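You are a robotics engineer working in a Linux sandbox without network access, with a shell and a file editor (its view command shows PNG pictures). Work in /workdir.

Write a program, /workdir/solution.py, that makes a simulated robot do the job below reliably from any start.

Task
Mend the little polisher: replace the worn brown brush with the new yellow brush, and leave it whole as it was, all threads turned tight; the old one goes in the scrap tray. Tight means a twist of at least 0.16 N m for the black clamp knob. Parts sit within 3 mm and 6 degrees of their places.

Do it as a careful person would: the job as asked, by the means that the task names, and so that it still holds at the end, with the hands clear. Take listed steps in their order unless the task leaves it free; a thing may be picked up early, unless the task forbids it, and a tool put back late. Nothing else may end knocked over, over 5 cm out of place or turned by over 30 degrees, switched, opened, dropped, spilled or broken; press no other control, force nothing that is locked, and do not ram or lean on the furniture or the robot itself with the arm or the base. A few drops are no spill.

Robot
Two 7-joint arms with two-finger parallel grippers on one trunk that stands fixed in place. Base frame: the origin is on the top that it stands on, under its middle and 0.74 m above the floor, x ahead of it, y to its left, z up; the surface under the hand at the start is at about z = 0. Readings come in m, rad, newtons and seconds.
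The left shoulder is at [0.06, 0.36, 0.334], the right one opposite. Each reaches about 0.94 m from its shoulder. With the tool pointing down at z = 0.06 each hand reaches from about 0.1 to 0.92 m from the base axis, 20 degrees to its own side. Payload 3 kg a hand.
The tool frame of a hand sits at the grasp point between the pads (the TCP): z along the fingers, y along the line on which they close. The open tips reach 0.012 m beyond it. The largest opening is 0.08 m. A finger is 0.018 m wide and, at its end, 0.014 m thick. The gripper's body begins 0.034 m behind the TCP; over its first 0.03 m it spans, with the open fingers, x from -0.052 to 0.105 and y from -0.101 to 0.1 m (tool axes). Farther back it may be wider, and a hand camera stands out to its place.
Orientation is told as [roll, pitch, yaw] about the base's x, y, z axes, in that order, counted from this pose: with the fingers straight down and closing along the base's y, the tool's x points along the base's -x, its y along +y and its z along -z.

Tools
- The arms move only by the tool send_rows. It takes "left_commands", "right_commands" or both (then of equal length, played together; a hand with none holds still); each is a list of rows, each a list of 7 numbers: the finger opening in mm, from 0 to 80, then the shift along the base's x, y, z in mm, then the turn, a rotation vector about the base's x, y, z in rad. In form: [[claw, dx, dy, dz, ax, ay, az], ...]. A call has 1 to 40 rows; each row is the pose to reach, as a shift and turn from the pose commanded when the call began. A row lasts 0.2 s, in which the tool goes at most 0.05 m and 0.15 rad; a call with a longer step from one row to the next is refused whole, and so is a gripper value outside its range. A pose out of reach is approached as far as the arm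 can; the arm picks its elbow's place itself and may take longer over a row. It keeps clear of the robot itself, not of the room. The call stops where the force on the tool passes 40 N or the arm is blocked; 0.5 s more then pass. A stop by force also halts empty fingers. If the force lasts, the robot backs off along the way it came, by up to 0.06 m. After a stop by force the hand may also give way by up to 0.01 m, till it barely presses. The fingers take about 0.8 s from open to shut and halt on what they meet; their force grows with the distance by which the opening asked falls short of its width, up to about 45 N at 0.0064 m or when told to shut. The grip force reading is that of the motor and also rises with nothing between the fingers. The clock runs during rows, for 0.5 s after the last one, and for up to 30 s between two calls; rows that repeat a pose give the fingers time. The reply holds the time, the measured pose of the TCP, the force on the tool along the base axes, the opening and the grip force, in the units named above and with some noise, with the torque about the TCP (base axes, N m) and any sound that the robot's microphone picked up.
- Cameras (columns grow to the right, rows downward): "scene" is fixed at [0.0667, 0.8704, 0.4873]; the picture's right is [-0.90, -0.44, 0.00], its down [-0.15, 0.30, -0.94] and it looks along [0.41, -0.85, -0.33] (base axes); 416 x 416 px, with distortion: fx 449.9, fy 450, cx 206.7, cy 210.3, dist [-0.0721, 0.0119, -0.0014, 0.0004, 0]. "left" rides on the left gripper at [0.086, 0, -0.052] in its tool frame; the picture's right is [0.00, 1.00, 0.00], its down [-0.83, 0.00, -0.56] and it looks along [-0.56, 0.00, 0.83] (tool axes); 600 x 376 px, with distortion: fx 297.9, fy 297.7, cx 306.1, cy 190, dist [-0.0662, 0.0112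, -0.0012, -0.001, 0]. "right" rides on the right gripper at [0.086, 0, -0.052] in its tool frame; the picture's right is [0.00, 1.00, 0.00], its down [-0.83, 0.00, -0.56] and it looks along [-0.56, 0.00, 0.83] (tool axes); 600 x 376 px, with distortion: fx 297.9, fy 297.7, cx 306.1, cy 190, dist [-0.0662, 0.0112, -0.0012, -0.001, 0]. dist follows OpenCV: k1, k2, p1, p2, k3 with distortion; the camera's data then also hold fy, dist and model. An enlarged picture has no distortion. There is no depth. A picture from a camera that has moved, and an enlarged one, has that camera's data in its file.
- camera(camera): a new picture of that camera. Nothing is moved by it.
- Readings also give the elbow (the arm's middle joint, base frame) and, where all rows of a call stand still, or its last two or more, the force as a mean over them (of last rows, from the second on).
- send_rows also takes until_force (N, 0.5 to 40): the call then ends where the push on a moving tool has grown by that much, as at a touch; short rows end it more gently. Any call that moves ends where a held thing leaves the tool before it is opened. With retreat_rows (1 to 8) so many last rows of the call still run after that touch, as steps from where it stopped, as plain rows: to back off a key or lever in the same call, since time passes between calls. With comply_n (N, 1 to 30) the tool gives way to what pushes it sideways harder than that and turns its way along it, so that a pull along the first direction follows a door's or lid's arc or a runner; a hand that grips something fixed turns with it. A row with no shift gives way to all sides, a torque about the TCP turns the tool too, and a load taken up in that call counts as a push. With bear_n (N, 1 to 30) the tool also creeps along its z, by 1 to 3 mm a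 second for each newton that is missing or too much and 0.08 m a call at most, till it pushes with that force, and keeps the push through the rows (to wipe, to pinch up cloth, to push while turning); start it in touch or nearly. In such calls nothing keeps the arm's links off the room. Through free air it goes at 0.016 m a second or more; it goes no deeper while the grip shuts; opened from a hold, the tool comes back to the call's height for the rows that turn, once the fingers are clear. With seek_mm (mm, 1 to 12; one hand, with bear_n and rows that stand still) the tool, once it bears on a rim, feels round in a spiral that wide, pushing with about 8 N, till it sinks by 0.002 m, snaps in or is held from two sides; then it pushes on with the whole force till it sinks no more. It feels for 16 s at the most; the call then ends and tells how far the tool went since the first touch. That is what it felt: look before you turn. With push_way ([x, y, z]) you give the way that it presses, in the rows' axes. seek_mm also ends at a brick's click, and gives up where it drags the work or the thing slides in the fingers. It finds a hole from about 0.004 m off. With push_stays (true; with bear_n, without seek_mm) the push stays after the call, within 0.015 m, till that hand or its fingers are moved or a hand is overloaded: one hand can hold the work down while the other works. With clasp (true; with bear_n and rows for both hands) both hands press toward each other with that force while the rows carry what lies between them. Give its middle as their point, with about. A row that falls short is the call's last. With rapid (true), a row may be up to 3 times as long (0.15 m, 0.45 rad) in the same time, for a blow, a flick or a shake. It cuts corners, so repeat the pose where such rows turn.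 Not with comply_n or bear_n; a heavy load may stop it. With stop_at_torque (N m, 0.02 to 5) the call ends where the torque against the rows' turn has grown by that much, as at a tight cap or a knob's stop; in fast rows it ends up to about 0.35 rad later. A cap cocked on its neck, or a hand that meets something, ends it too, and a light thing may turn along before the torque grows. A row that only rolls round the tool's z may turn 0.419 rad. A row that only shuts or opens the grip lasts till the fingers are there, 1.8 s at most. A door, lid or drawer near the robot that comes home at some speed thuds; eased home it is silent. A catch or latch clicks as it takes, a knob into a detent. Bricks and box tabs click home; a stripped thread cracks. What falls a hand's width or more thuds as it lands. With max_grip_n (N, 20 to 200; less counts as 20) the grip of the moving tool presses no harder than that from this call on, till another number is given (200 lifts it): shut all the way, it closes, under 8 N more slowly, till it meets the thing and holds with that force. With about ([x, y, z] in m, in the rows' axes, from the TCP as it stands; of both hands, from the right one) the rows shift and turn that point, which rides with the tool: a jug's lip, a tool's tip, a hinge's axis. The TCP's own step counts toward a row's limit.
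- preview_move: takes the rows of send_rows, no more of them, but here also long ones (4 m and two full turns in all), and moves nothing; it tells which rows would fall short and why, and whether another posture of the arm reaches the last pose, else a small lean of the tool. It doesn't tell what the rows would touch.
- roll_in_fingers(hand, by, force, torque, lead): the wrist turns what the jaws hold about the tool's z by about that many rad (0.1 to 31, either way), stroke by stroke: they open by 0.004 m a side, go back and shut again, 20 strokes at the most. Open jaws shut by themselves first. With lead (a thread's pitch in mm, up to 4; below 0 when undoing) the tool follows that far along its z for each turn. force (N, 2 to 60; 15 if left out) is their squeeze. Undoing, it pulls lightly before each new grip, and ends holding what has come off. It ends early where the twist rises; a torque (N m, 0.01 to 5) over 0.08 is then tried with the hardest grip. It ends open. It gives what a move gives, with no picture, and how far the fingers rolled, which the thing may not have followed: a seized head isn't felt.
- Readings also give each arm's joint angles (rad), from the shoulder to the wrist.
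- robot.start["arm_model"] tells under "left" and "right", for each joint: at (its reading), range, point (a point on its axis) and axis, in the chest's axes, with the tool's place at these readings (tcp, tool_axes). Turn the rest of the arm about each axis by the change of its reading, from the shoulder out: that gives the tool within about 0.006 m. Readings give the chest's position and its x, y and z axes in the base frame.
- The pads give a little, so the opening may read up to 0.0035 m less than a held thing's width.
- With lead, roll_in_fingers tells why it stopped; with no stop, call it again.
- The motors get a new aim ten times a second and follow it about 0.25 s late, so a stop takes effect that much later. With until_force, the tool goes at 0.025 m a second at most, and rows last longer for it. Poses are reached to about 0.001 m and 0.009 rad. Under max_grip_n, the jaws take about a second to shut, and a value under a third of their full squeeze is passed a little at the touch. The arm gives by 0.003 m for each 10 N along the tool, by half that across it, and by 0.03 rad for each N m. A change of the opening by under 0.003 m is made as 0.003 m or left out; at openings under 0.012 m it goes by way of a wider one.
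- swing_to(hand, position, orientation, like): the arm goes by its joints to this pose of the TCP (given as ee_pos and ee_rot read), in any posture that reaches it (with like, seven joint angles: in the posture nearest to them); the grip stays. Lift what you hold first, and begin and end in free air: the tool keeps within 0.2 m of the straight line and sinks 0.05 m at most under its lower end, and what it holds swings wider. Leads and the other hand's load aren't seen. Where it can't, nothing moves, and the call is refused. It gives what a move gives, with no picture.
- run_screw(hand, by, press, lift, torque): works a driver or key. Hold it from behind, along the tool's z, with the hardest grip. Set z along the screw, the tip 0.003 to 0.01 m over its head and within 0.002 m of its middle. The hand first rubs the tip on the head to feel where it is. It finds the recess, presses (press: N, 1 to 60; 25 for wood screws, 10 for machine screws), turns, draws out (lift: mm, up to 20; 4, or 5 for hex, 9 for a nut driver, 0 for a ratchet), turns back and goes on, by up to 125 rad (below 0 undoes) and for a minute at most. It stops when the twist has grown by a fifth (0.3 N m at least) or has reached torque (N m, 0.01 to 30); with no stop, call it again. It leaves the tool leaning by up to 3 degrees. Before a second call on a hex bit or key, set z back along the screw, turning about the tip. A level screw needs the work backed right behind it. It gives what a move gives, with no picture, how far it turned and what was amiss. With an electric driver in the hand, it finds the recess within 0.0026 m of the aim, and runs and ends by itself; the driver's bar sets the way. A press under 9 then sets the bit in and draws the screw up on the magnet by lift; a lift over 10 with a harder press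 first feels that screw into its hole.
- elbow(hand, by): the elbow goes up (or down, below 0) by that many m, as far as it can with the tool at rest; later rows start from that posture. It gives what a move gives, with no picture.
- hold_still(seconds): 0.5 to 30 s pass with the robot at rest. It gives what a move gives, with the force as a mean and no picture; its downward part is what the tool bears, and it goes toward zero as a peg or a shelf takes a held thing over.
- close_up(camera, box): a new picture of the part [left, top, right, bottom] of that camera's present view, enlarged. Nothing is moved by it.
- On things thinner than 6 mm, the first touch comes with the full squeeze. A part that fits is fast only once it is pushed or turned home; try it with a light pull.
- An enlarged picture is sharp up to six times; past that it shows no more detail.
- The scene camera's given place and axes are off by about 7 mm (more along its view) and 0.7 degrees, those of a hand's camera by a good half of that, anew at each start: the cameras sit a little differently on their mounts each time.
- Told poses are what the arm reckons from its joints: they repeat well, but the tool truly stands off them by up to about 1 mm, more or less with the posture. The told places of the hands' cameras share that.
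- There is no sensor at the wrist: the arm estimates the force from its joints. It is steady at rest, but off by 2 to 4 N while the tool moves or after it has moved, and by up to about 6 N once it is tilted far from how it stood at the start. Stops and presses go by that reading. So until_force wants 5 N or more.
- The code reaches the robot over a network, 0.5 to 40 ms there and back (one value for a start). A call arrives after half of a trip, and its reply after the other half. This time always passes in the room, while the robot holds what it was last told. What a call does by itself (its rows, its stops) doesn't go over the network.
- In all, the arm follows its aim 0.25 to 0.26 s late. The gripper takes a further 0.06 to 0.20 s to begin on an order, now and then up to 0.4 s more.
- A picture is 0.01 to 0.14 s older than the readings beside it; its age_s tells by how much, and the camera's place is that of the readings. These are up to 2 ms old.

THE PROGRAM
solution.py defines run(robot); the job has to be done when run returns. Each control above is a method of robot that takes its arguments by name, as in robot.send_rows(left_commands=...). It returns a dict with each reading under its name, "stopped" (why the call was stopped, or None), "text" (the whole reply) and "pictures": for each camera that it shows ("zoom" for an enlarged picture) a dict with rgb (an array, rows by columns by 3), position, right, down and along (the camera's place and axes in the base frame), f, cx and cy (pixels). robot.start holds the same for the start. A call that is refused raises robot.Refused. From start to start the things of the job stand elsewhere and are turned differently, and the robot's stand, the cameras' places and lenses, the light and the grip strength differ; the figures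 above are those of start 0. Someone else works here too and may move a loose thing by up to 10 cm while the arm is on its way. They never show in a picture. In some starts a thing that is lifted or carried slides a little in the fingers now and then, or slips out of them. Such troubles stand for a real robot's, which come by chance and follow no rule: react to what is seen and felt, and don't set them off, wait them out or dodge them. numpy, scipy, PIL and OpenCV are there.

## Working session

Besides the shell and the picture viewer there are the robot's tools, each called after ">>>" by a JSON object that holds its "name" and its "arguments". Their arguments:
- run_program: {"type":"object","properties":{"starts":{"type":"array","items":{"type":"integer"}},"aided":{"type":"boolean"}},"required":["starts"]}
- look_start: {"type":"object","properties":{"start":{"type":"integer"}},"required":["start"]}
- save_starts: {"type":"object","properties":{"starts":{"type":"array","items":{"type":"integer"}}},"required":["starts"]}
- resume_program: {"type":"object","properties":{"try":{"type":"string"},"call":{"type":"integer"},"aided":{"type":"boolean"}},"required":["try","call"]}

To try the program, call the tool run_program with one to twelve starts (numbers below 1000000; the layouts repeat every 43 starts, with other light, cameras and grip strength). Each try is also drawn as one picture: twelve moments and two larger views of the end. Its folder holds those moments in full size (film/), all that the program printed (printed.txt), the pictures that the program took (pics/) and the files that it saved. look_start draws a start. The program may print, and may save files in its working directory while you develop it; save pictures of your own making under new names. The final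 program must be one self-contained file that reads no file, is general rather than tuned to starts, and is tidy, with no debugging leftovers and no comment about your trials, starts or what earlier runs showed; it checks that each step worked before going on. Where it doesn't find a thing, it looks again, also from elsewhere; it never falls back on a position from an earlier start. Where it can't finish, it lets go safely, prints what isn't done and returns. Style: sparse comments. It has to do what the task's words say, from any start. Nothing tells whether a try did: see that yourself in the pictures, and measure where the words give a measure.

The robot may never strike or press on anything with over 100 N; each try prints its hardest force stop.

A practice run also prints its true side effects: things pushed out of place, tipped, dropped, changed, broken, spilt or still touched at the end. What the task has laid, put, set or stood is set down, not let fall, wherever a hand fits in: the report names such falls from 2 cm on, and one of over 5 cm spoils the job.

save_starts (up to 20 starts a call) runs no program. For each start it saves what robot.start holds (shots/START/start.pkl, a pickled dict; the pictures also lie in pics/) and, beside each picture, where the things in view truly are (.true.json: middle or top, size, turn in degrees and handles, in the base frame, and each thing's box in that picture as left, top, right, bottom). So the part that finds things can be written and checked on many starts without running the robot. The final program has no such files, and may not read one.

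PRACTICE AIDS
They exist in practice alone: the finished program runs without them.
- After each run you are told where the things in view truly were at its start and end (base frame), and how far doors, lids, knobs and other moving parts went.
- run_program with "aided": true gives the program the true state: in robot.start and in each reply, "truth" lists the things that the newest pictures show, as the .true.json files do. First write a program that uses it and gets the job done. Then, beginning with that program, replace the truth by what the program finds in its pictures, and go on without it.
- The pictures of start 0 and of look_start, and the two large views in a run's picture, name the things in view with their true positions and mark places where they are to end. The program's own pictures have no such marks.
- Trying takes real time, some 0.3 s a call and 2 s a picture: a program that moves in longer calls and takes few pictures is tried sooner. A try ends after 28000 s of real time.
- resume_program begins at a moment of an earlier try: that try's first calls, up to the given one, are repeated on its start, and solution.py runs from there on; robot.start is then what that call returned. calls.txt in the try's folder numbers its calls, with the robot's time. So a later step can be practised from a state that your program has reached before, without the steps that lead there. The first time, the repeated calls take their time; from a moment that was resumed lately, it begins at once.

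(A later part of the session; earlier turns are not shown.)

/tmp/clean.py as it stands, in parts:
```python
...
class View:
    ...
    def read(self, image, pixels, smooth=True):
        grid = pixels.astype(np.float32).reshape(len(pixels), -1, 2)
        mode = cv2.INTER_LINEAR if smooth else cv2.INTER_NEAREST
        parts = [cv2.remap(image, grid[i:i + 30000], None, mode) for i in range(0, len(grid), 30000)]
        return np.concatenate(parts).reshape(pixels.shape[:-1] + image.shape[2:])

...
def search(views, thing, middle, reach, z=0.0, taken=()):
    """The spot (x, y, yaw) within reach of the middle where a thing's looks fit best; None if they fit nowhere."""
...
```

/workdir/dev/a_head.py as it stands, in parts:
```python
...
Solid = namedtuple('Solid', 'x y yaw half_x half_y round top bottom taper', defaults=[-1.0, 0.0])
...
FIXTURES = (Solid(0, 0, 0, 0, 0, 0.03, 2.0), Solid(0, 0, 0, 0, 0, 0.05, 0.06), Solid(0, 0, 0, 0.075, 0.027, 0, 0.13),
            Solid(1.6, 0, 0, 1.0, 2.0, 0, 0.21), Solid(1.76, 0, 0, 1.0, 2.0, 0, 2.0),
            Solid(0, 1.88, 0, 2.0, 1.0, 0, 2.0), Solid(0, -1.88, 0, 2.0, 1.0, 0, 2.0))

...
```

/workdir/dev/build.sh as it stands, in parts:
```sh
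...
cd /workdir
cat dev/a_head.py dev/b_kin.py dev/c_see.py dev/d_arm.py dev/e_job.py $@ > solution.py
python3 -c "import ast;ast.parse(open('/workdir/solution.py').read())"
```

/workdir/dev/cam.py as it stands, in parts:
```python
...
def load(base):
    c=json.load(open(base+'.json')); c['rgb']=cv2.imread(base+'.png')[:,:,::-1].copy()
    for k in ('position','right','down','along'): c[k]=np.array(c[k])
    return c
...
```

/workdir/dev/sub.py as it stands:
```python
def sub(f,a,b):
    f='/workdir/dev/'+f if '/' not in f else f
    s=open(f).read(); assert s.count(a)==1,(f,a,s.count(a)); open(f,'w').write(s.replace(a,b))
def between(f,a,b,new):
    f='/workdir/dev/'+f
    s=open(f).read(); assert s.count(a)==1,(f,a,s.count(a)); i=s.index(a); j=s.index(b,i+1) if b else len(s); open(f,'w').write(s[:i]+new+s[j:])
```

View /workdir/start0/pics/000_scene.png

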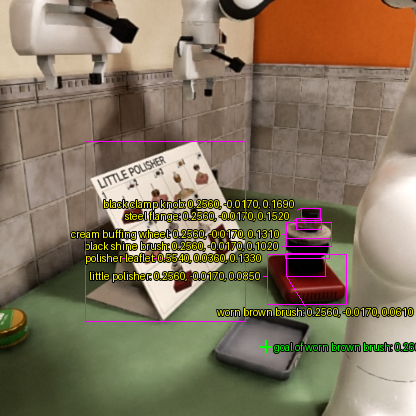

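```bash
cd /workdir; cat dev/c_see.py; ls runs | tail -20; ls shots | head -60
```

```text
def colours(rgb):
    """One bit for each class of colour that a pixel belongs to."""
    r, g, b = np.moveaxis(cv2.GaussianBlur(rgb, (0, 0), 1.0) + 4, -1, 0)
    warm, cool = np.log(r / g), np.log(b / g)
    warmest = np.interp(r, [40, 100], [0.36, 0.2])
    table = (warm < -0.42 * cool - 0.09) & (warm < warmest) & (cool < -0.12)
    gold = (cool < -0.85) & (warm >= warmest) & (warm < 0.85)
    red = (cool > -0.85) & (warm > 0.75)
    blue = cool > 0.4
    plain = ~(table | gold | red | blue)
    dark = plain & (r < 60)
    classes = {TABLE: table, RED: red, NOT_RED: ~red, GOLD: gold, BLUE: blue, PLAIN: plain,
               BROWN: plain & (warm > 0.2), DARK: dark, LIGHT: ~dark & ~table}
    return sum(mask.astype(np.uint16) << bit for bit, mask in classes.items())


class View:
    """A picture of a hand's camera, placed by the hand's own pose and the camera's mount."""

    def __init__(self, picture, pos, rot, mount):
        self.picture = picture
        self.place(pos, rot, mount)
        self.rgb = picture['rgb'].astype(np.float32)
        self.colours = colours(self.rgb)
        self.tone = np.sqrt(self.rgb + 4)
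        self.clear = np.ones(self.rgb.shape[:2], np.uint8)

    def place(self, pos, rot, mount):
        self.pos, self.rot = pos, rot
        self.eye = pos + rot @ mount[:3]
        self.axes = rot @ Rot.from_rotvec(mount[3:]).as_matrix()

    def pixels(self, points):
        lens = self.picture
        x, y, z = np.moveaxis((points - self.eye) @ self.axes, -1, 0)
        z = np.maximum(z, 1e-3)
        x, y = np.clip(x / z, -1.5, 1.5), np.clip(y / z, -1.5, 1.5)
        k1, k2, p1, p2, k3 = lens.get('dist', np.zeros(5))
        s = x * x + y * y
        gain = 1 + s * (k1 + s * (k2 + s * k3))
        u = x * gain + 2 * p1 * x * y + p2 * (s + 2 * x * x)
        v = y * gain + 2 * p2 * x * y + p1 * (s + 2 * y * y)
        return np.stack([lens['cx'] + lens['f'] * u, lens['cy'] + lens.get('fy', lens['f']) * v], -1)

    def hide(self, corners):
        """Leave out what lies behind a convex body, given in the tool frame."""
        hull = cv2.convexHull(self.pixels(self.pos + corners @ self.rot.T).round().astype(np.int32))
        cv2.fillConvexPoly(self.clear, hull, 0)
        self.colours *= self.clear

    def read(self, image, pixels, smooth=True):
        grid = pixels.astype(np.float32).reshape(len(pixels), -1, 2)
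        mode = cv2.INTER_LINEAR if smooth else cv2.INTER_NEAREST
        parts = [cv2.remap(image, grid[i:i + 30000], None, mode) for i in range(0, len(grid), 30000)]
        return np.concatenate(parts).reshape(pixels.shape[:-1] + image.shape[2:])

    def shows(self, pixels):
        inner = np.pad(self.clear[3:-3, 3:-3], 3)
        return self.read(inner, pixels, smooth=False) > 0

    def across(self, points, tangents):
        pixels = self.pixels(points)
        along = self.pixels(points + 1e-4 * tangents) - pixels
        return pixels, along[..., ::-1] * [1, -1] / (np.linalg.norm(along, axis=-1, keepdims=True) + 1e-9)

    def marks(self, points, tangents, reach):
        """The strongest edge across each point: its pixel, its normal, and whether there is one."""
        pixels, normals = self.across(points, tangents)
        steps = span(reach + 2, 0.25)
        profile = self.read(self.rgb, pixels[:, None] + steps[:, None] * normals[:, None])
        slope = np.linalg.norm(ndimage.gaussian_filter1d(profile, 2.5, 1, order=1, mode='nearest'), axis=2)
        slope *= 2 / np.sqrt(profile.mean((1, 2)) + 4)[:, None]
        rows, peak = np.arange(len(pixels)), slope[:, 8:-8].argmax(1) + 8
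        before, top, after = (slope[rows, peak + k] for k in (-1, 0, 1))
        shift = steps[peak] + 0.125 * (before - after) / np.minimum(before - 2 * top + after, -1e-6)
        sharp = (top > 0.25) & (top >= before) & (top >= after) & self.shows(pixels)
        return pixels + np.where(sharp, shift, 0)[:, None] * normals, normals, sharp


def votes(views, thing, spots, z):
    """For each view and spot (x, y, yaw): the share of a thing's looks that is in view, and the share that matches."""
    points, bits = thing.looks
    cos, sin = np.cos(spots[:, 2:]), np.sin(spots[:, 2:])
    world = np.stack(np.broadcast_arrays(spots[:, :1] + cos * points[:, 0] - sin * points[:, 1],
                                         spots[:, 1:2] + sin * points[:, 0] + cos * points[:, 1],
                                         z + points[:, 2]), -1)
    found = np.array([view.read(view.colours, view.pixels(world), smooth=False) for view in views])
    return (found > 0).mean(2), (found & bits > 0).mean(2)


def search(views, thing, middle, reach, z=0.0, taken=()):
    """The spot (x, y, yaw) within reach of the middle where a thing's looks fit best; None if they fit nowhere."""
    step = min(0.015, 0.2 * np.abs(thing.looks[0][:, :2]).max())
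    turn = np.ptp(thing.yaws[:2])
    spots = lattice(middle[0] + span(reach[0], step), middle[1] + span(reach[1], step), thing.yaws)
    for _ in range(3):
        seen, right = np.concatenate([votes(views, thing, chunk, z)
                                      for chunk in np.array_split(spots, len(spots) // 5000 + 1)], 2)
        score = np.linalg.norm(np.maximum(right - 0.5 * seen, 0) / np.sqrt(seen + 0.3), 4, axis=0)
        score *= distance(taken, spots * [1, 1, 0]) > 0.005
        first = score.argmax()
        near = (np.abs(spots - spots[first]) <= [0.02, 0.02, 0.2]).all(1)
        best = np.average(spots, 0, near * np.exp((score - score[first]) / 0.01))
        step, turn = step / 2.5, turn / 2.5
        spots = best + lattice(step * np.arange(-4, 5), step * np.arange(-4, 5), np.unique(turn * np.arange(-2, 3)))
    seen, right = seen[:, first], right[:, first]
    return best if score[first] > 0 and np.any((right >= thing.least * seen) & (seen >= thing.shown)) else None


def snap(edges, start, spread):
    """Adjust parameters till the edges that they give lie on the pictures' edges.

    Returns the parameters and, for each set of edges, the share of it that was met.
    """
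    free = spread > 0

    def full(values):
        params = start.copy()
        params[free] += values * spread[free]
        return params

    def misses(values):
        return [((view.pixels(points) - marks) * normals).sum(1)[sharp & open_]
                for (view, points, _, _), (marks, normals, sharp, open_) in zip(edges(full(values)), found)]

    values = np.zeros(free.sum())
    for reach in (2.5, 1.5, 1.0):
        found = [(*view.marks(points, tangents, reach), open_ & view.shows(view.pixels(points)))
                 for view, points, tangents, open_ in edges(full(values))]
        values = optimize.least_squares(lambda v: np.concatenate(misses(v) + [0.4 * v]), values,
                                        loss='cauchy', f_scale=0.3 * reach, max_nfev=20).x
    shares = [(np.abs(miss) < 0.6).sum() / max(marks[3].sum(), 30) for miss, marks in zip(misses(values), found)]
    return full(values), shares


def outline(part, held=False):
    """Points and tangents of a part's rims, from where the TCP grips it."""
    rims = part.rims + (((BORE, 0.0),) if held else ())
    points = np.concatenate([circle(radius, z - part.grip, 48) for radius, z in rims])
    angles = np.arctan2(points[:, 1], points[:, 0])
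    return (points + part.lobe * np.cos(6 * angles)[:, None] * heading(angles),
            heading(angles + np.pi / 2) - 6 * part.lobe / part.radius * np.sin(6 * angles)[:, None] * heading(angles))


def in_sight(part, points, eye):
    """Which rim points the part's own higher faces leave open to the eye."""
    inner = np.hypot(points[:, 0], points[:, 1]) < BORE + 1e-5
    open_ = np.ones(len(points), bool)
    for radius, z in part.rims:
        rise = z - part.grip - points[:, 2]
        ray = points + (eye - points) * (rise / (eye[2] - points[:, 2]))[:, None]
        out = np.hypot(ray[:, 0], ray[:, 1])
        open_ &= (rise < 0.002) | np.where(inner, out < BORE, out > radius + 0.0005)
    return open_


def rims(view, part, centre, axes, held=False):
    points, tangents = outline(part, held)
    return view, centre + points @ axes.T, tangents @ axes.T, in_sight(part, points, (view.eye - centre) @ axes)


def fit(view, part, centre, spread, axes=np.eye(3), held=False):
    """Shift and turn, within spread and in these axes, that lay a part's rims on the picture, and the share met."""
    spread = np.array(spread, float)
    trials = lattice(*(span(half, step) for half, step in zip(spread, (7e-4, 7e-4, 15e-4, 0.1, 0.1, 0.15))))
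    points, tangents = outline(part, held)
    open_ = in_sight(part, points, (view.eye - centre) @ axes)
    turns = (axes @ Rot.from_rotvec(trials[:, 3:]).as_matrix()).transpose(0, 2, 1)
    pixels, normals = view.across(centre + (trials[:, :3] @ axes.T)[:, None] + points[open_] @ turns,
                                  tangents[open_] @ turns)
    contrast = view.read(view.tone, pixels + 0.8 * normals) - view.read(view.tone, pixels - 0.8 * normals)
    score = np.tanh(np.linalg.norm(contrast, axis=2) / 2) * view.shows(pixels)

    def edges(p):
        return [rims(view, part, centre + axes @ p[:3], axes @ Rot.from_rotvec(p[3:]).as_matrix(), held)]

    params, (share,) = snap(edges, trials[score.mean(1).argmax()], spread)
    return params, share


def pad_edges(view):
    """Where the black pads of the open fingers meet the white."""
    shares = np.linspace(0, 1, 16)[:, None]
    points = np.r_[[0.00974, 0.0489, -0.004] + shares * [0, 0, 0.011],
                   [0.005, 0.0471, -0.00674] - shares * [0.012, 0, 0]]
    points = np.r_[points, points * [1, -1, 1]]
    tangents = np.tile(np.repeat([[0, 0, 1.0], [1.0, 0, 0]], 16, 0), (2, 1))
    return view, view.pos + points @ view.rot.T, tangents @ view.rot.T, np.ones(64, bool)


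def mount_by_pads(view, mount):
    """The camera's place on the hand, from the open fingers in its picture."""
    _, points, _, _ = pad_edges(view)
    outward = 0.0008 * np.repeat([1, -1], 32)[:, None] * view.rot[:, 1]
    shifts = lattice(span(0.013, 0.001), span(0.013, 0.001), span(0.021, 0.0015)) @ view.axes.T
    moved = points[::2] - shifts[:, None]
    light = np.log(view.tone.mean(2))
    step = view.read(light, view.pixels(moved + outward[::2])) - view.read(light, view.pixels(moved - outward[::2]))
    score = np.tanh(2 * step).reshape(-1, 4, 8).mean(2)
    shift = shifts[(score.min(1) + score.mean(1)).argmax()] @ view.rot

    def edges(p):
        view.place(view.pos, view.rot, p)
        return [pad_edges(view)]

    mount, (share,) = snap(edges, mount + np.r_[shift, 0, 0, 0], np.repeat([0.005, 0.004], 3))
    return mount, share


def mount_by_part(views, mount, part, centre):
    """The camera's mount from views of the open fingers and of one part at several heights."""
    def edges(p):
        for view in views:
            view.place(view.pos, view.rot, p[:6])
        return [rims(view, part, at(p[6:], centre[2]), np.eye(3)) for view in views] + [pad_edges(v) for v in views]

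    # A turn about the pads brings the views' first estimates together.
    seen = []
    for view in views:
        view.place(view.pos, view.rot, mount)
        seen.append(view.pixels(centre + fit(view, part, centre, (0.009, 0.009, 0, 0, 0, 0))[0][:3]))
    pads = views[0].pixels(pad_edges(views[0])[1])

    def misses(p):
        edges(p)
        apart = [view.pixels(at(p[6:], centre[2])) - pixel for view, pixel in zip(views, seen)]
        return np.r_[np.ravel(apart), 0.2 * np.ravel(views[0].pixels(pad_edges(views[0])[1]) - pads)]

    params = optimize.least_squares(misses, np.r_[mount, centre[:2]], x_scale=0.001).x
    params, shares = snap(edges, params, np.repeat([0.005, 0.015, 0.01], [3, 3, 2]))
    edges(params)
    return params[:6], params[6:], min(shares[:len(views)])


034_start4340
034_start4341
035_start4301
035_start4308
036_start4308
037_start4308
039_start4308
040_start4301
041_start4301
041_start4308
041_start8606
041_start8609
041_start8610
041_start8623
041_start8624
041_start8625
041_start8626
041_start8630
041_start8635
041_start8642
0
1
10
11
12
13
14
15
16
17
18
19
2
20
202
21
211
22
23
24
25
26
27
28
29
3
30
31
32
33
34
35
36
37
38
39
4
40
41
42
43
4301
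4308
44
5
6
7
8
86
9
```

```bash
cd /workdir; python3 - <<'E'
import json,glob,collections
d=collections.defaultdict(list)
for f in glob.glob('shots/*/pics/*.true.json')+glob.glob('shots/*/*.true.json'):
    try: j=json.load(open(f))
    except Exception as e: continue
    L=j if isinstance(j,list) else j.get('things',j.get('truth',[]))
    for t in L:
        d[t['name']].append((t.get('centre',t.get('top')),t.get('size')))
import numpy as np
for k,v in d.items():
    c=np.array([a for a,b in v]); print(k,len(v),c.min(0),c.max(0),v[0][1])
E
cat dev/ev.py; cat dev/lg.sh; cat dev/restore.py; cat dev/x9.py
```

```text
little polisher 150 [ 0.142 -0.227  0.085] [0.371 0.192 0.085] [0.17, 0.13, 0.17]
new yellow brush 132 [ 0.061 -0.479  0.015] [ 0.446 -0.052  0.015] [0.094, 0.089, 0.029]
black shine brush 150 [ 0.142 -0.227  0.102] [0.371 0.192 0.102] [0.094, 0.089, 0.029]
cream buffing wheel 150 [ 0.142 -0.227  0.131] [0.371 0.192 0.131] [0.094, 0.089, 0.029]
steel flange 150 [ 0.142 -0.227  0.152] [0.371 0.192 0.152] [0.052, 0.052, 0.013]
black clamp knob 150 [ 0.142 -0.227  0.169] [0.371 0.192 0.169] [0.039, 0.039, 0.02]
scrap tray 165 [0.16  0.035 0.004] [0.26  0.435 0.011] [0.144, 0.124]
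polisher leaflet 147 [ 0.486 -0.246  0.133] [0.641 0.155 0.133] [0.42, 0.193, 0.265]
worn brown brush 144 [ 0.145 -0.227  0.061] [0.371 0.192 0.061] [0.094, 0.089, 0.029]
waterproofing spray can 51 [0.66  0.43  0.095] [0.71  0.63  0.095] [0.052, 0.051, 0.19]
shoelace box 30 [ 0.6  -0.68  0.05] [ 0.7  -0.48  0.05] [0.045, 0.02, 0.1]
leather grease tin 27 [0.64  0.32  0.018] [0.69  0.42  0.018] [0.08, 0.078, 0.036]
import sys,glob,re
for d in sorted(glob.glob(f'/workdir/runs/{sys.argv[1]}_start*')):
    print('==',d.split('/')[-1])
    try: L=open(d+'/log.txt').read().split('\n')
    except FileNotFoundError: continue
    last=None; n=0
    for l in L:
        if 'bring(' in l or 'tighten(' in l: last=l.strip()
        if re.search(r'DROP|LANDED|hand_over\(|raised|sound|-> False|hunt\(|recover\(|Traceback|in_fingers.*None|right_up\(',l) or ('fell short' in l and 'pos' not in l and not re.search(r',0\.1[678]\d* *\] yaw',l)) or ('stop=' in l and 'the force on the tool ch' not in l and 'come off' not in l and 'twist' not in l):
            if 'raised' in l and not re.search(r'!! (put_on|pick_up|take_off|park|scrap|bring|tighten|survey|calibrate|recover|withdraw|right_up) ',l): continue
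            n+=1
            if n>int(sys.argv[2] if len(sys.argv)>2 else 14): continue
            if last: print(last[:60]); last=None
            print(re.sub(r' +',' ',l)[:150])
    print(n,'events')
#!/bin/bash
awk -v a=$2 -v b=$3 '$1>=a && $1<=b' /workdir/runs/$1/log.txt | grep -v "${4:-^$}" | sed 's/  */ /g; s/ cpu [0-9.]*$//' | cut -c1-${5:-170}


def restore(robot, start, run_name, stack, spots, resting):
    import pickle
    first = pickle.load(open(f'/workdir/shots/{start}/start.pkl', 'rb'))
    V = pickle.load(open(f'/workdir/runs/{run_name}/views.pkl', 'rb'))
    now = dict(robot.start)
    robot.start = dict(first)
    job = Job(robot)
    job.arms[0].state.update({k: v for k, v in now.items() if k != 'arm_model'})
    for arm in job.arms:
        arm.mount = [w for w in V if w['arm'] == arm.name][-1]['mount']
        arm.calibrated, arm.resting = True, arm.name in resting
        arm.aim, arm.aim_rot, arm.opening = arm.pos, arm.rot, 1000 * arm.width
    job.stack = stack
    for thing, spot in spots.items():
        job.spots[thing] = np.array(spot, float)
        if isinstance(thing, Part):
            job.floors[thing] = TRAY_FLOOR if thing is WORN else 0.0
    vs = [View(w['picture'], w['pos'], w['rot'], w['mount']) for w in V if w['no'] in (2, 4, 5, 6)]
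    cells = lattice(np.arange(0, 0.7, 0.005), np.arange(-0.8, 0.8, 0.005), [0.0]).reshape(140, -1, 3)
    free = np.any([v.read(v.colours, v.pixels(cells), smooth=False) >> TABLE & 1 for v in vs], 0)
    job.room = cells[::5, ::5].reshape(-1, 3), 0.005 * ndimage.distance_transform_edt(np.pad(free, 1))[1:-1:5, 1:-1:5].ravel()
    return job


def tell(name):
    t = _TRUTH[_NAMES[name]]
    print(name, t['centre'], 'tilt', t['tilt'], 'yaw', t['yaw'])
    return np.array(t['centre']), np.radians(t['yaw'])


def run(robot):
    import pickle
    now = dict(robot.start)
    print(now['left_ee_pos'], now['left_wrist_force'], now['left_width'], now['stopped'])
    robot.start = pickle.load(open('/workdir/shots/4301/start.pkl', 'rb'))
    job = Job(robot)
    arm = job.arms[0]
    arm.state.update({k: v for k, v in now.items() if k != 'arm_model'})
    arm.aim, arm.aim_rot, arm.opening = arm.pos, arm.rot, 0
    out = []
    for _ in range(12):
        arm.feel(0.187, 5, step=0.002)
        out.append(f'{1000 * arm.pos[2]:.1f}')
        arm.feel(0.187, 5, step=0.002)
        out.append(f'({1000 * arm.pos[2]:.1f})')
        arm.glide(at(arm.aim, 0.204))
    print(' '.join(out))
```

```bash
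cd /workdir; dev/lg.sh 041_start8606 0 2000 | grep -n -i -E "refused|force|vault|fell short" | head -60; grep -E "#(22[0-9]|23[0-9]|24[0-9]|25[0-9]) " runs/041_start8606/q.txt
```

```text
2: 6.2 #4 vault(left,[0.124 ,0.5912,0.42 ],1.3000,0.7854) -> None
3: 11.4 #8 vault(right,[ 0.124 ,-0.5914, 0.42 ],-1.3000,0.7854) -> None
6: 20.7 #17 vault(left,[0.124 ,0.5912,0.42 ],1.3000,0.7854) -> None
7: 29.3 #22 vault(right,[ 0.124 ,-0.5914, 0.42 ],-1.3000,0.7854) -> None
21: 48.9 #34 vault(right,[ 0.124 ,-0.5914, 0.42 ],-1.3000,0.7854) -> None
63: 195.2 #124 vault(left,[ 0.375,-0.025, 0.054],-0.6000,-0.0030) -> None
64: 198.7 #126 [send_rows left pos=[ 0.3749,-0.0249, 0.0159] F=[-1.9, 0.5,-0.7] w=0.0378 stop=stopped in row 6 (left hand): the force on the tool changed by as much]
65: 199.8 #127 [send_rows left pos=[ 0.3751,-0.0251, 0.0159] F=[-1. ,-0.1,-0.3] w=0.0378 stop=stopped in row 3 (left hand): the force on the tool changed by as much]
86: 225.2 #140 [send_rows left pos=[0.3999,0.1 ,0.0185] F=[ 0.6,-1.5,-0.2] w=0.0235 stop=stopped in row 8 (left hand): the force on the tool changed by as much]
87: 226.4 #141 [send_rows left pos=[0.4 ,0.1001,0.0185] F=[ 0.4,-1.5, 0.4] w=0.0235 stop=stopped in row 3 (left hand): the force on the tool changed by as much]
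108: 254.2 #155 [send_rows left pos=[0.3002,0.3252,0.0338] F=[-0.2,-0.9,-0.9] w=0.0302 stop=stopped in row 8 (left hand): the force on the tool changed by as much]
109: 255.2 #156 [send_rows left pos=[0.3001,0.3252,0.0337] F=[-0.4,-0.4, 0.1] w=0.0302 stop=stopped in row 3 (left hand): the force on the tool changed by as much]
130: 287.5 #170 [send_rows left pos=[0.4506,0.2244,0.0397] F=[ 0. ,-0.1,-1.7] w=0.0294 stop=stopped in row 5 (left hand): the force on the tool changed by as much]
131: 288.7 #171 [send_rows left pos=[0.4502,0.2243,0.0397] F=[-0.4,-0.8,-1.7] w=0.0294 stop=stopped in row 3 (left hand): the force on the tool changed by as much]
152: 324.5 #186 [send_rows left pos=[0.1245,0.2002,0.0188] F=[-0.5, 0.9,-1. ] w=0.0273 stop=stopped in row 6 (left hand): the force on the tool changed by as much]
153: 325.6 #187 [send_rows left pos=[0.1246,0.2 ,0.0186] F=[ 0. , 0.6,-1.5] w=0.0273 stop=stopped in row 3 (left hand): the force on the tool changed by as much]
178: 361.8 #203 [send_rows left pos=[0.258 ,0.1382,0.0377] F=[ 1.1, 1.2,-1.9] w=0.0300 stop=stopped in row 8 (left hand): the force on the tool changed by as much]
179: 362.8 #204 [send_rows left pos=[0.2581,0.1382,0.0377] F=[ 0.8, 1.5,-1.1] w=0.0300 stop=stopped in row 2 (left hand): the force on the tool changed by as much]
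185: 373.6 #211 vault(left,[0.124 ,0.5912,0.42 ],1.3000,0.7854) -> None
202: 396.0 #225 [send_rows right pos=[ 0.2347,-0.0847, 0.2218] F=[-0.1, 3.5, 1.6] w=0.0300 stop=stopped in row 7 (right hand): the force on the tool passed its limit ]
203: 397.5 #227 [swing_to right pos=[ 0.2348,-0.0849, 0.3603] F=[-2.1, 0.8,-0.7] w=0.0300 stop=refused: it found no way there; nothing moved]
204: 405.6 #230 vault(right,[ 0.124 ,-0.5914, 0.42 ],-1.3000,0.7854) -> None
211: 409.3 #232 [fell short right at [ 0.1261,-0.6003, 0.2184] yaw -1.20 wanted [ 0.125 ,-0.6 , 0.0738] rot 0.00 q [-2.861, 1.724, 1.747, 2.484,-0.805, 2.257, 1.154]]
212: 411.8 #235 [swing_to right pos=[ 0.1261,-0.6002, 0.3601] F=[ 0. ,-1.4,-1.2] w=0.0300 stop=refused: it found no way there; nothing moved]
213: 414.5 #237 [fell short right at [ 0.1274,-0.6014, 0.2079] yaw -1.20 wanted [ 0.125 ,-0.6 , 0.0738] rot 0.01 q [-2.861, 1.723, 1.717, 2.484,-0.829, 2.248, 1.141]]
214: 414.5 #237 vault(right,[ 0.125 ,-0.6 , 0.0738],-1.2000,0.7854) -> fell short
215: 417.1 #240 [swing_to right pos=[ 0.1273,-0.6012, 0.3595] F=[-1.2,-0.4, 0.6] w=0.0300 stop=refused: it found no way there; nothing moved]
216: 419.6 #242 vault(right,[ 0.124 ,-0.5914, 0.42 ],-1.3000,0.7854) -> None
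225: 422.3 #244 [fell short right at [ 0.1264,-0.5965, 0.3398] yaw -1.49 wanted [ 0.125 ,-0.6 , 0.0738] rot 0.31 q [-2.855, 1.723, 2.007, 2.386,-0.469, 2.232, 1.513]]
226: 423.9 #247 [swing_to right pos=[ 0.1255,-0.5966, 0.3602] F=[-0.9,-1.3,-1.4] w=0.0300 stop=refused: it found no way there; nothing moved]
227: 425.1 #248 [fell short right at [ 0.1267,-0.5975, 0.3606] yaw -1.57 wanted [ 0.125,-0.6 , 0.36 ] rot 0.23 q [-2.857, 1.724, 2.051, 2.365,-0.426, 2.211, 1.581]]
228: 425.1 #248 vault(right,[ 0.125 ,-0.6 , 0.0738],-1.8000,0.7854) -> fell short
229: 426.7 #251 [swing_to right pos=[ 0.1267,-0.5975, 0.3606] F=[-0.1,-1.9,-0.6] w=0.0300 stop=refused: it found no way there; nothing moved]
230: 429.2 #253 vault(right,[ 0.124 ,-0.5914, 0.42 ],-1.3000,0.7854) -> None
239: 433.4 #255 [fell short right at [ 0.1516,-0.5761, 0.1723] yaw -1.20 wanted [ 0.15 ,-0.575 , 0.0738] rot 0.00 q [-2.857, 1.723, 1.613, 2.56 ,-0.902, 2.149, 1.168]]
240: 436.4 #258 [swing_to right pos=[ 0.1513,-0.5759, 0.3595] F=[-0.6,-1.3,-1.3] w=0.0300 stop=refused: it found no way there; nothing moved]
241: 439.5 #260 [fell short right at [ 0.1522,-0.5758, 0.1694] yaw -1.20 wanted [ 0.15 ,-0.575 , 0.0738] rot 0.01 q [-2.857, 1.724, 1.606, 2.562,-0.909, 2.147, 1.168]]
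242: 439.5 #260 vault(right,[ 0.15 ,-0.575 , 0.0738],-1.2000,0.7854) -> fell short
243: 442.4 #263 [swing_to right pos=[ 0.1519,-0.5758, 0.3599] F=[-0.8,-0.7,-1. ] w=0.0300 stop=refused: it found no way there; nothing moved]
244: 444.9 #265 vault(right,[ 0.124 ,-0.5914, 0.42 ],-1.3000,0.7854) -> None
253: 451.6 #268 [send_rows right pos=[ 0.1254,-0.6006, 0.0571] F=[-1.9,-0.5,-0.2] w=0.0300 stop=stopped in row 5 (right hand): the force on the tool changed by as muc]
254: 452.9 #269 [send_rows right pos=[ 0.1253,-0.6013, 0.0545] F=[-1.6,-0.5,-1.1] w=0.0300 stop=stopped in row 4 (right hand): the force on the tool changed by as muc]
255: 454.1 #270 [send_rows right pos=[ 0.1249,-0.6005, 0.0526] F=[-0.5,-0.7,-1.1] w=0.0300 stop=stopped in row 3 (right hand): the force on the tool changed by as muc]
261: 465.0 #275 [send_rows right pos=[ 0.3 ,-0.5255, 0.0331] F=[-1.5, 0.3, 0.4] w=0.0300 stop=stopped in row 8 (right hand): the force on the tool changed by as muc]
262: 466.0 #276 [send_rows right pos=[ 0.3 ,-0.5255, 0.0331] F=[-1.7, 0. , 0.1] w=0.0300 stop=stopped in row 2 (right hand): the force on the tool changed by as muc]
279: 490.8 #294 vault(right,[ 0.3602,-0.0138, 0.22 ],0.5586,0.7854) -> None
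288: 501.0 #300 [send_rows right pos=[ 0.224 ,-0.0984, 0.0799] F=[-0.5, 1.1, 0.8] w=0.0300 stop=stopped in row 5 (right hand): the force on the tool changed by as muc]
289: 502.1 #301 [send_rows right pos=[ 0.2241,-0.0984, 0.0799] F=[-0.6, 1. , 1. ] w=0.0300 stop=stopped in row 3 (right hand): the force on the tool changed by as muc]
293: 515.3 #306 vault(right,[ 0.124 ,-0.5914, 0.42 ],-1.3000,0.7854) -> None
322: 556.0 #330 vault(left,[0.0222,0.2623,0.38 ],-1.9386,0.6000) -> None
339: 570.1 #342 [swing_to left pos=[0.0034,0.1909,0.3597] F=[ 0.3, 0.4,-2. ] w=0.0273 stop=refused: it found no way there; nothing moved]
340: 571.7 #343 [fell short left at [0.0035,0.1897,0.3605] yaw -2.33 wanted [ 0.2788,-0.0739, 0.36 ] rot 2.75 q [ 2.07 ,-0.677, 0.03 , 2.625,-0.164, 1.957,-0.246]]
341: 571.7 #343 vault(left,[ 0.2788,-0.0739, 0.22 ],0.4234,0.7854) -> fell short
342: 572.4 #345 [swing_to left pos=[0.0035,0.1897,0.3606] F=[-0.6, 0.8,-1.1] w=0.0273 stop=refused: it found no way there; nothing moved]
343: 573.8 #346 [fell short left at [0.0036,0.1897,0.3604] yaw -2.32 wanted [0.124 ,0.5912,0.42 ] rot 2.66 q [ 2.066,-0.675, 0.028, 2.623,-0.161, 1.957,-0.243]]
344: 573.8 #346 vault(left,[0.124 ,0.5912,0.42 ],1.3000,0.7854) -> fell short
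345: 581.8 #349 vault(left,[0.124 ,0.5912,0.42 ],1.3000,0.7854) -> None
355: 590.0 #352 [send_rows left pos=[0.2747,0.4502,0.019 ] F=[-0.6,-0.2, 0.5] w=0.0273 stop=stopped in row 6 (left hand): the force on the tool changed by as much]
356: 591.1 #353 [send_rows left pos=[0.2749,0.4504,0.0185] F=[-1. ,-1.9, 0.1] w=0.0273 stop=stopped in row 3 (left hand): the force on the tool changed by as much]
380: 622.4 #374 [send_rows left pos=[ 0.2236,-0.0986, 0.0921] F=[-0.3,-0.4, 0.7] w=0.0273 stop=stopped in row 5 (left hand): the force on the tool changed by as much]
387.4 #220 send_ right [ 0.2  -0.32  0.06] yaw 0.27 q [-0.72  0.1   0.93  2.97 -0.13  0.9   0.1 ] elbow [ 0.16 -0.36  0.64] plan [ 0.16 -0.33  0.64] off 0.03
392.5 #222 send_ right [0.31 0.02 0.22] yaw 0.98 q [ 0.08  0.64  1.05  1.86 -0.35  1.77  0.36] elbow [ 0.28 -0.27  0.56] plan [ 0.16 -0.2   0.6 ] off 0.14
393.6 #223 send_ right [0.31 0.04 0.22] yaw 1.01 q [ 0.12  0.68  1.05  1.8  -0.38  1.8   0.38] elbow [ 0.28 -0.26  0.55] plan [ 0.16 -0.19  0.59] off 0.14
396.0 #225 send_ right [ 0.23 -0.08  0.22] yaw 1.00 q [-0.68  0.25  1.7   2.4  -0.17  1.52  0.2 ] elbow [ 0.16 -0.34  0.64] plan [ 0.1  -0.3   0.65] off 0.08
397.5 #226 send_ right [ 0.23 -0.08  0.36] yaw 1.01 q [-0.92  0.48  2.06  2.2  -0.2   1.92  0.35] elbow [ 0.19 -0.4   0.63] plan [ 0.07 -0.35  0.66] off 0.13
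402.5 #228 send_ right [ 0.22 -0.56  0.41] yaw -0.89 q [-2.58  1.14  2.11  2.26 -0.29  2.2   0.96] elbow [-0.13 -0.56  0.5 ] plan [ 0.03 -0.32  0.66] off 0.33
404.6 #229 send_ right [ 0.12 -0.59  0.42] yaw -1.29 q [-2.82  1.42  2.14  2.26 -0.28  2.3   1.27] elbow [-0.21 -0.52  0.43] plan [ 0.04 -0.29  0.65] off 0.41
405.6 #230 send_ right [ 0.12 -0.59  0.42] yaw -1.29 q [-2.83  1.42  2.14  2.26 -0.28  2.3   1.27] elbow [-0.21 -0.52  0.43] plan [ 0.04 -0.29  0.65] off 0.41
406.8 #231 elbow right [ 0.12 -0.59  0.42] yaw -1.30 q [-2.86  1.38  2.14  2.26 -0.28  2.28  1.24] elbow [-0.21 -0.51  0.44] plan [ 0.04 -0.29  0.65] off 0.40
409.3 #232 send_ right [ 0.13 -0.6   0.22] yaw -1.20 q [-2.86  1.72  1.75  2.48 -0.8   2.26  1.15] elbow [-0.22 -0.53  0.3 ] plan [ 0.06 -0.38  0.66] off 0.48
410.8 #233 send_ right [ 0.13 -0.6   0.36] yaw -1.20 q [-2.82  1.45  2.04  2.33 -0.43  2.28  1.14] elbow [-0.21 -0.53  0.41] plan [ 0.04 -0.31  0.66] off 0.41
411.8 #234 elbow right [ 0.13 -0.6   0.36] yaw -1.20 q [-2.85  1.4   2.03  2.34 -0.43  2.26  1.09] elbow [-0.21 -0.52  0.43] plan [ 0.04 -0.31  0.66] off 0.40
412.7 #236 send_ right [ 0.13 -0.6   0.36] yaw -1.20 q [-2.85  1.4   2.03  2.34 -0.42  2.26  1.09] elbow [-0.21 -0.52  0.42] plan [ 0.04 -0.31  0.66] off 0.40
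414.5 #237 send_ right [ 0.13 -0.6   0.21] yaw -1.20 q [-2.86  1.72  1.72  2.48 -0.83  2.25  1.14] elbow [-0.22 -0.53  0.3 ] plan [ 0.07 -0.39  0.66] off 0.48
416.2 #238 send_ right [ 0.13 -0.6   0.36] yaw -1.20 q [-2.81  1.45  2.03  2.33 -0.43  2.28  1.15] elbow [-0.21 -0.53  0.41] plan [ 0.05 -0.31  0.66] off 0.42
417.1 #239 elbow right [ 0.13 -0.6   0.36] yaw -1.20 q [-2.85  1.37  2.03  2.34 -0.42  2.25  1.07] elbow [-0.21 -0.52  0.43] plan [ 0.05 -0.32  0.66] off 0.39
418.7 #241 send_ right [ 0.12 -0.59  0.42] yaw -1.30 q [-2.86  1.37  2.13  2.26 -0.27  2.29  1.22] elbow [-0.21 -0.51  0.44] plan [ 0.04 -0.3   0.65] off 0.39
419.6 #242 send_ right [ 0.12 -0.59  0.42] yaw -1.30 q [-2.86  1.37  2.13  2.26 -0.27  2.29  1.22] elbow [-0.21 -0.51  0.44] plan [ 0.04 -0.3   0.65] off 0.39
420.8 #243 elbow right [ 0.12 -0.59  0.42] yaw -1.30 q [-2.86  1.37  2.13  2.26 -0.27  2.29  1.22] elbow [-0.21 -0.51  0.44] plan [ 0.04 -0.3   0.65] off 0.39
422.3 #244 send_ right [ 0.13 -0.6   0.34] yaw -1.49 q [-2.86  1.72  2.01  2.39 -0.47  2.23  1.51] elbow [-0.22 -0.52  0.32] plan [ 0.05 -0.31  0.66] off 0.48
423.1 #245 send_ right [ 0.13 -0.6   0.36] yaw -1.49 q [-2.86  1.66  2.04  2.36 -0.42  2.23  1.5 ] elbow [-0.22 -0.52  0.34] plan [ 0.05 -0.31  0.66] off 0.47
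423.9 #246 elbow right [ 0.13 -0.6   0.36] yaw -1.49 q [-2.86  1.66  2.04  2.36 -0.42  2.23  1.5 ] elbow [-0.22 -0.52  0.34] plan [ 0.05 -0.31  0.66] off 0.47
425.1 #248 send_ right [ 0.13 -0.6   0.36] yaw -1.57 q [-2.86  1.72  2.05  2.37 -0.43  2.21  1.58] elbow [-0.22 -0.52  0.32] plan [ 0.05 -0.31  0.66] off 0.48
425.8 #249 send_ right [ 0.13 -0.6   0.36] yaw -1.56 q [-2.86  1.72  2.05  2.37 -0.43  2.21  1.58] elbow [-0.22 -0.52  0.32] plan [ 0.05 -0.31  0.66] off 0.48
426.7 #250 elbow right [ 0.13 -0.6   0.36] yaw -1.56 q [-2.86  1.72  2.05  2.37 -0.43  2.21  1.58] elbow [-0.22 -0.52  0.32] plan [ 0.05 -0.31  0.66] off 0.48
428.2 #252 send_ right [ 0.12 -0.59  0.42] yaw -1.30 q [-2.76  1.51  2.15  2.25 -0.29  2.33  1.39] elbow [-0.21 -0.54  0.4 ] plan [ 0.04 -0.29  0.65] off 0.43
429.2 #253 send_ right [ 0.12 -0.59  0.42] yaw -1.30 q [-2.76  1.52  2.15  2.25 -0.29  2.33  1.39] elbow [-0.21 -0.54  0.4 ] plan [ 0.04 -0.3   0.65] off 0.43
430.5 #254 elbow right [ 0.12 -0.59  0.42] yaw -1.30 q [-2.85  1.38  2.14  2.26 -0.28  2.29  1.24] elbow [-0.21 -0.51  0.44] plan [ 0.04 -0.29  0.65] off 0.40
433.4 #255 send_ right [ 0.15 -0.58  0.17] yaw -1.20 q [-2.86  1.72  1.61  2.56 -0.9   2.15  1.17] elbow [-0.22 -0.53  0.29] plan [ 0.08 -0.4   0.66] off 0.49
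435.4 #256 send_ right [ 0.15 -0.58  0.36] yaw -1.20 q [-2.79  1.45  2.04  2.39 -0.39  2.21  1.21] elbow [-0.2  -0.54  0.41] plan [ 0.04 -0.3   0.65] off 0.42
436.4 #257 elbow right [ 0.15 -0.58  0.36] yaw -1.20 q [-2.85  1.34  2.05  2.4  -0.37  2.17  1.1 ] elbow [-0.2  -0.52  0.44] plan [ 0.04 -0.3   0.65] off 0.38
437.5 #259 send_ right [ 0.15 -0.58  0.36] yaw -1.20 q [-2.84  1.37  2.05  2.4  -0.37  2.18  1.13] elbow [-0.21 -0.52  0.44] plan [ 0.03 -0.3   0.65] off 0.39
```

>>> {"name": "save_starts", "arguments": {"starts": [8606,8626]}}

```text
shots/8606: start.pkl, pics/000_scene.true.json, pics/000_right.true.json, pics/000_left.true.json
shots/8626: start.pkl, pics/000_scene.true.json, pics/000_right.true.json, pics/000_left.true.json
```

```bash
cd /workdir; python3 - <<'E'
exec(open('dev/sub.py').read())
sub('a_head.py',"""            Solid(1.6, 0, 0, 1.0, 2.0, 0, 0.21), Solid(1.76, 0, 0, 1.0, 2.0, 0, 2.0),
            Solid(0, 1.88, 0, 2.0, 1.0, 0, 2.0), Solid(0, -1.88, 0, 2.0, 1.0, 0, 2.0))""",
"""            Solid(1.6, 0, 0, 1.0, 2.0, 0, 0.04), Solid(1.63, 0, 0, 1.0, 2.0, 0, 0.21),
            Solid(1.6, -1.4, 0, 1.02, 0.95, 0, 0.11), Solid(1.76, 0, 0, 1.0, 2.0, 0, 2.0),
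            Solid(0, 1.88, 0, 2.0, 1.0, 0, 2.0), Solid(0, -1.88, 0, 2.0, 1.0, 0, 2.0))""")
E
sed -n 215,232p runs/041_start8606/calls.txt | cut -c1-200; dev/lg.sh 041_start8606 370 398 | cut -c1-200; dev/lg.sh 041_start8626 0 2000 | tail -42
```

```text
215 381.7 s send_rows
216 381.8 s camera
217 382.6 s send_rows
218 384.7 s send_rows
219 386.1 s send_rows
220 387.4 s send_rows
221 387.5 s camera
222 392.5 s send_rows
223 393.6 s send_rows
224 393.6 s camera
225 396.0 s send_rows
226 397.5 s send_rows
227 402.5 s send_rows
228 404.6 s send_rows
229 405.6 s send_rows
230 406.8 s elbow
231 409.3 s send_rows
232 410.8 s send_rows
 373.6 #211 vault(left,[0.124 ,0.5912,0.42 ],1.3000,0.7854) -> None
 373.6 #211 choose(yellow brush,polisher) -> (right,0.7854,polisher)
 373.6 #211 pick_up(right,yellow brush,0.7854)
 374.8 #212 travel(right,[ 0.1947,-0.3236, 0.22 ],0.2643,0.7854)
 379.8 #214 find(yellow brush,(view29),[ 0.1947,-0.3236, 0. ],(0.1300,0.1300)) -> True spot=[ 0.1972,-0.3225, 0. ] err_mm=[ 1.2 -1.5]
 381.7 #216 fit(view30,yellow brush,[ 0.1972,-0.3225, 0.0338],(0.0070,0.0070,0,0,0,0)) -> ([-0.0009, 0.0011, 0. , 0. , 0. , 0. ],0.7656)
 381.7 #216 measure_part(view30,yellow brush) -> yellow brush spot=[ 0.1963,-0.3215, 0. ] err_mm=[ 0.3 -0.5]
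 386.1 #219 grasp(right,yellow brush,0.0300) -> True
 387.4 #220 pick_up -> True
 387.4 #220 put_on(right,yellow brush)
 387.4 #220 reach_spindle(right,yellow brush)
 387.4 #220 lookout(right,[ 0.2244,-0.0986, 0.046 ],0.0280,1.0089,0.7854)
 387.4 #221 travel(right,[0.3097,0.0368,0.22 ],1.0089,0.7854)
 393.6 #224 lookout -> view32
 393.6 #224 fit(view32,collar,[ 0.2244,-0.0986, 0.046 ],(0.0030,0.0030,0,0,0,0)) -> ([0.0001,0. ,0. ,0. ,0. ,0. ],0.6667)
 393.6 #224 measure_spindle(view32) -> True spot=[ 0.2245,-0.0986, 1.5849] err_mm=[ 0.5 -0.6]
 393.6 #224 reach_spindle -> 1.0089
 396.0 #225 [send_rows right pos=[ 0.2347,-0.0847, 0.2218] F=[-0.1, 3.5, 1.6] w=0.0300 stop=stopped in row 7 (right hand): the force on the tool passed its limit ]
 397.5 #227 [swing_to right pos=[ 0.2348,-0.0849, 0.3603] F=[-2.1, 0.8,-0.7] w=0.0300 stop=refused: it found no way there; nothing moved]
 549.7 #303 choose(buffing wheel,polisher) -> (left,0.7854,polisher)
 549.7 #303 pick_up(left,buffing wheel,0.7854)
 549.7 #303 travel(left,[0.3746,0.1485,0.22 ],0.7580,0.7854)
 560.9 #307 find(buffing wheel,(view52),[0.3746,0.1485,0. ],(0.1300,0.1300)) -> True spot=[0.3745,0.1488,0. ] err_mm=[-0.5 -2.2]
 560.9 #307 find(worn brush,(view52),[0.2048,0.1848,0. ],(0.1200,0.1200)) -> True spot=[0.2277,0.1885,0. ] err_mm=[21.7 2.5]
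 562.9 #309 fit(view53,buffing wheel,[0.3745,0.1488,0.0338],(0.0070,0.0070,0,0,0,0)) -> ([0.0077,0.0024,0. ,0. ,0. ,0. ],0.0633)
 562.9 #309 measure_part(view53,buffing wheel) -> None spot=[0.3745,0.1488,0. ] err_mm=[-57.5 22.8]
 569.5 #313 grasp(left,buffing wheel,0.0300) -> False
 569.5 #313 !! pick_up raised Again line 1166
 569.5 #313 choose(buffing wheel,polisher) -> (left,0.7854,polisher)
 569.5 #313 pick_up(left,buffing wheel,0.7854)
 569.5 #313 travel(left,[0.3745,0.1488,0.22 ],0.7585,0.7854)
 572.2 #315 find(buffing wheel,(view54),[0.3745,0.1488,0. ],(0.1300,0.1300)) -> True spot=[0.4303,0.1258,0. ] err_mm=[-1.7 -0.2]
 572.2 #315 !! pick_up raised Again line 1145
 572.2 #315 choose(buffing wheel,polisher) -> (left,0.7854,polisher)
 572.2 #315 pick_up(left,buffing wheel,0.7854)
 572.2 #315 travel(left,[0.4303,0.1258,0.22 ],-2.6640,0.7854)
 582.4 #318 find(buffing wheel,(view55),[0.4303,0.1258,0. ],(0.1300,0.1300)) -> True spot=[0.4331,0.1267,0. ] err_mm=[1.1 0.7]
 584.5 #320 fit(view56,buffing wheel,[0.4331,0.1267,0.0338],(0.0070,0.0070,0,0,0,0)) -> ([-0.0007,-0.0008, 0. , 0. , 0. , 0. ],0.5600)
 584.5 #320 measure_part(view56,buffing wheel) -> buffing wheel spot=[0.4324,0.126 ,0. ] err_mm=[ 0.4 -0. ]
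 588.8 #323 grasp(left,buffing wheel,0.0300) -> True
 590.1 #324 pick_up -> True
 590.1 #324 put_on(left,buffing wheel)
 590.1 #324 reach_spindle(left,buffing wheel)
 590.1 #324 lookout(left,[ 0.3199,-0.0414, 0.116 ],0.0280,-2.6464,0.7854)
 590.1 #325 travel(left,[0.2486,0.0906,0.22 ],-2.6464,0.7854)
 594.0 #327 lookout -> view58
 594.0 #327 fit(view58,black brush,[ 0.3199,-0.0414, 0.1208],(0.0030,0.0030,0,0,0,0)) -> ([-0.0001,-0.0005, 0. , 0. , 0. , 0. ],0.4444)
 594.0 #327 measure_spindle(view58) -> True spot=[ 0.3197,-0.0419, 1.5648] err_mm=[0.7 0.1]
 594.0 #327 reach_spindle -> -2.6464
 596.1 #329 fit(view59,buffing wheel,[ 0.3196,-0.0417, 0.2116],(0.0050,0.0010,0,0,0,0),arr(3, 3)) -> ([0.0009,0. ,0. ,0. ,0. ,0. ],0.6842)
 596.1 #329 fit(view59,buffing wheel,[ 0.3196,-0.0417, 0.2116],(0.0060,0.0010,0.0070,0,0.3000,0),arr(3, 3)) -> ([ 0.0009, 0. , 0.0002, 0. ,-0.0016, 0. ],0.6842)
 596.1 #329 in_fingers(left) -> 0.0009
 601.8 #332 [send_rows left pos=[ 0.3198,-0.0418, 0.1497] F=[-0.8, 0.7, 0.1] w=0.0308 stop=stopped in row 5 (left hand): the force on the tool changed by as much]
 602.9 #333 [send_rows left pos=[ 0.32 ,-0.0419, 0.1497] F=[-0.7, 0.3,-0.6] w=0.0308 stop=stopped in row 2 (left hand): the force on the tool changed by as much]
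 602.9 #333 touch(left,0.1458) -> 0.1497
 602.9 #333 slide_on(left,0.1498) -> True
 606.2 #335 bring(flange,polisher)
 606.2 #335 !! choose raised Trouble neither arm can reach the flange line 1004
 606.2 #335 !! bring raised Trouble neither arm can reach the flange line 1004
 606.2 #335 withdraw()
 613.9 #338 vault(left,[0.1243,0.5913,0.42 ],1.3000,0.7854) -> None
```

```bash
cd /workdir; python3 - <<'E'
import glob,re,numpy as np
for d in sorted(glob.glob('runs/03[3]_start*')+glob.glob('runs/041_start*')):
    try: Q=open(d+'/q.txt').read().split('\n')
    except FileNotFoundError: continue
    q3=[];off=[];sw=[];prev={}
    for l in Q:
        m=re.search(r'#(\d+) (\S+) (\w+) .* q \[(.*?)\] elbow .* off (\S+)',l)
        if not m: continue
        q=np.array(m[4].split(),float); q3.append(abs(q[2])); off.append(float(m[5]))
        if m[2]=='swing' and m[3] in prev and abs(prev[m[3]][2])>0.8: sw.append(round(abs(prev[m[3]][2]),1))
        prev[m[3]]=q
    q3=np.array(q3); off=np.array(off)
    L=open(d+'/log.txt').read()
    print(d[5:],len(q3),'q3>0.8:',(q3>0.8).sum(),'>1.2:',(q3>1.2).sum(),'max',q3.max(),'offmax',off.max(),'swings from',sw,'refused',L.count('refused'))
E
```

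```text
033_start202 346 q3>0.8: 174 >1.2: 152 max 2.66 offmax 0.21 swings from [np.float64(1.0), np.float64(2.3), np.float64(1.0)] refused 0
033_start211 332 q3>0.8: 222 >1.2: 90 max 2.57 offmax 0.18 swings from [np.float64(1.1)] refused 0
033_start313 342 q3>0.8: 204 >1.2: 93 max 2.54 offmax 0.24 swings from [np.float64(1.2), np.float64(2.1)] refused 3
033_start314 297 q3>0.8: 276 >1.2: 262 max 2.69 offmax 0.21 swings from [np.float64(1.0), np.float64(1.2)] refused 0
033_start315 293 q3>0.8: 115 >1.2: 32 max 1.36 offmax 0.16 swings from [np.float64(1.2)] refused 0
033_start316 322 q3>0.8: 173 >1.2: 63 max 2.1 offmax 0.22 swings from [np.float64(1.1), np.float64(2.0)] refused 0
033_start317 365 q3>0.8: 283 >1.2: 184 max 2.56 offmax 0.22 swings from [np.float64(1.0), np.float64(2.3), np.float64(1.0), np.float64(0.9), np.float64(0.9), np.float64(1.8)] refused 0
033_start318 389 q3>0.8: 167 >1.2: 124 max 2.44 offmax 0.22 swings from [np.float64(1.0), np.float64(0.8), np.float64(2.4)] refused 0
033_start319 336 q3>0.8: 255 >1.2: 158 max 2.57 offmax 0.21 swings from [np.float64(0.9), np.float64(2.2), np.float64(0.9), np.float64(1.2)] refused 0
033_start320 363 q3>0.8: 179 >1.2: 109 max 2.03 offmax 0.19 swings from [np.float64(1.2), np.float64(1.9), np.float64(1.1)] refused 0
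033_start322 336 q3>0.8: 266 >1.2: 193 max 2.45 offmax 0.19 swings from [np.float64(1.1), np.float64(1.1), np.float64(2.2)] refused 0
033_start323 341 q3>0.8: 91 >1.2: 7 max 1.98 offmax 0.19 swings from [np.float64(1.5), np.float64(1.0)] refused 0
041_start4301 359 q3>0.8: 149 >1.2: 77 max 2.84 offmax 0.2 swings from [np.float64(1.2), np.float64(2.8), np.float64(1.2)] refused 0
041_start4308 355 q3>0.8: 265 >1.2: 177 max 2.39 offmax 0.21 swings from [np.float64(1.0), np.float64(2.0), np.float64(2.3)] refused 0
041_start8606 461 q3>0.8: 291 >1.2: 201 max 2.5 offmax 0.49 swings from [np.float64(1.1), np.float64(1.1), np.float64(2.5)] refused 9
041_start8609 363 q3>0.8: 99 >1.2: 35 max 1.86 offmax 0.13 swings from [np.float64(1.0)] refused 0
041_start8610 382 q3>0.8: 193 >1.2: 103 max 2.6 offmax 0.19 swings from [np.float64(0.9), np.float64(0.9), np.float64(2.3)] refused 0
041_start8623 402 q3>0.8: 125 >1.2: 0 max 1.18 offmax 0.19 swings from [np.float64(1.1), np.float64(1.2), np.float64(0.9)] refused 1
041_start8624 374 q3>0.8: 212 >1.2: 140 max 2.54 offmax 0.21 swings from [np.float64(1.1), np.float64(1.1), np.float64(1.4)] refused 0
041_start8625 402 q3>0.8: 153 >1.2: 2 max 1.45 offmax 0.18 swings from [np.float64(0.9), np.float64(1.4), np.float64(0.9), np.float64(1.0)] refused 0
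041_start8626 279 q3>0.8: 146 >1.2: 38 max 1.79 offmax 0.15 swings from [np.float64(1.0), np.float64(1.0)] refused 0
041_start8630 396 q3>0.8: 290 >1.2: 166 max 2.56 offmax 0.2 swings from [np.float64(1.0), np.float64(1.0), np.float64(1.1)] refused 0
041_start8635 393 q3>0.8: 98 >1.2: 50 max 1.92 offmax 0.31 swings from [np.float64(1.1), np.float64(1.0), np.float64(0.8)] refused 1
041_start8642 364 q3>0.8: 295 >1.2: 186 max 2.8 offmax 0.24 swings from [np.float64(1.1), np.float64(0.9), np.float64(2.3), np.float64(0.9)] refused 1
```

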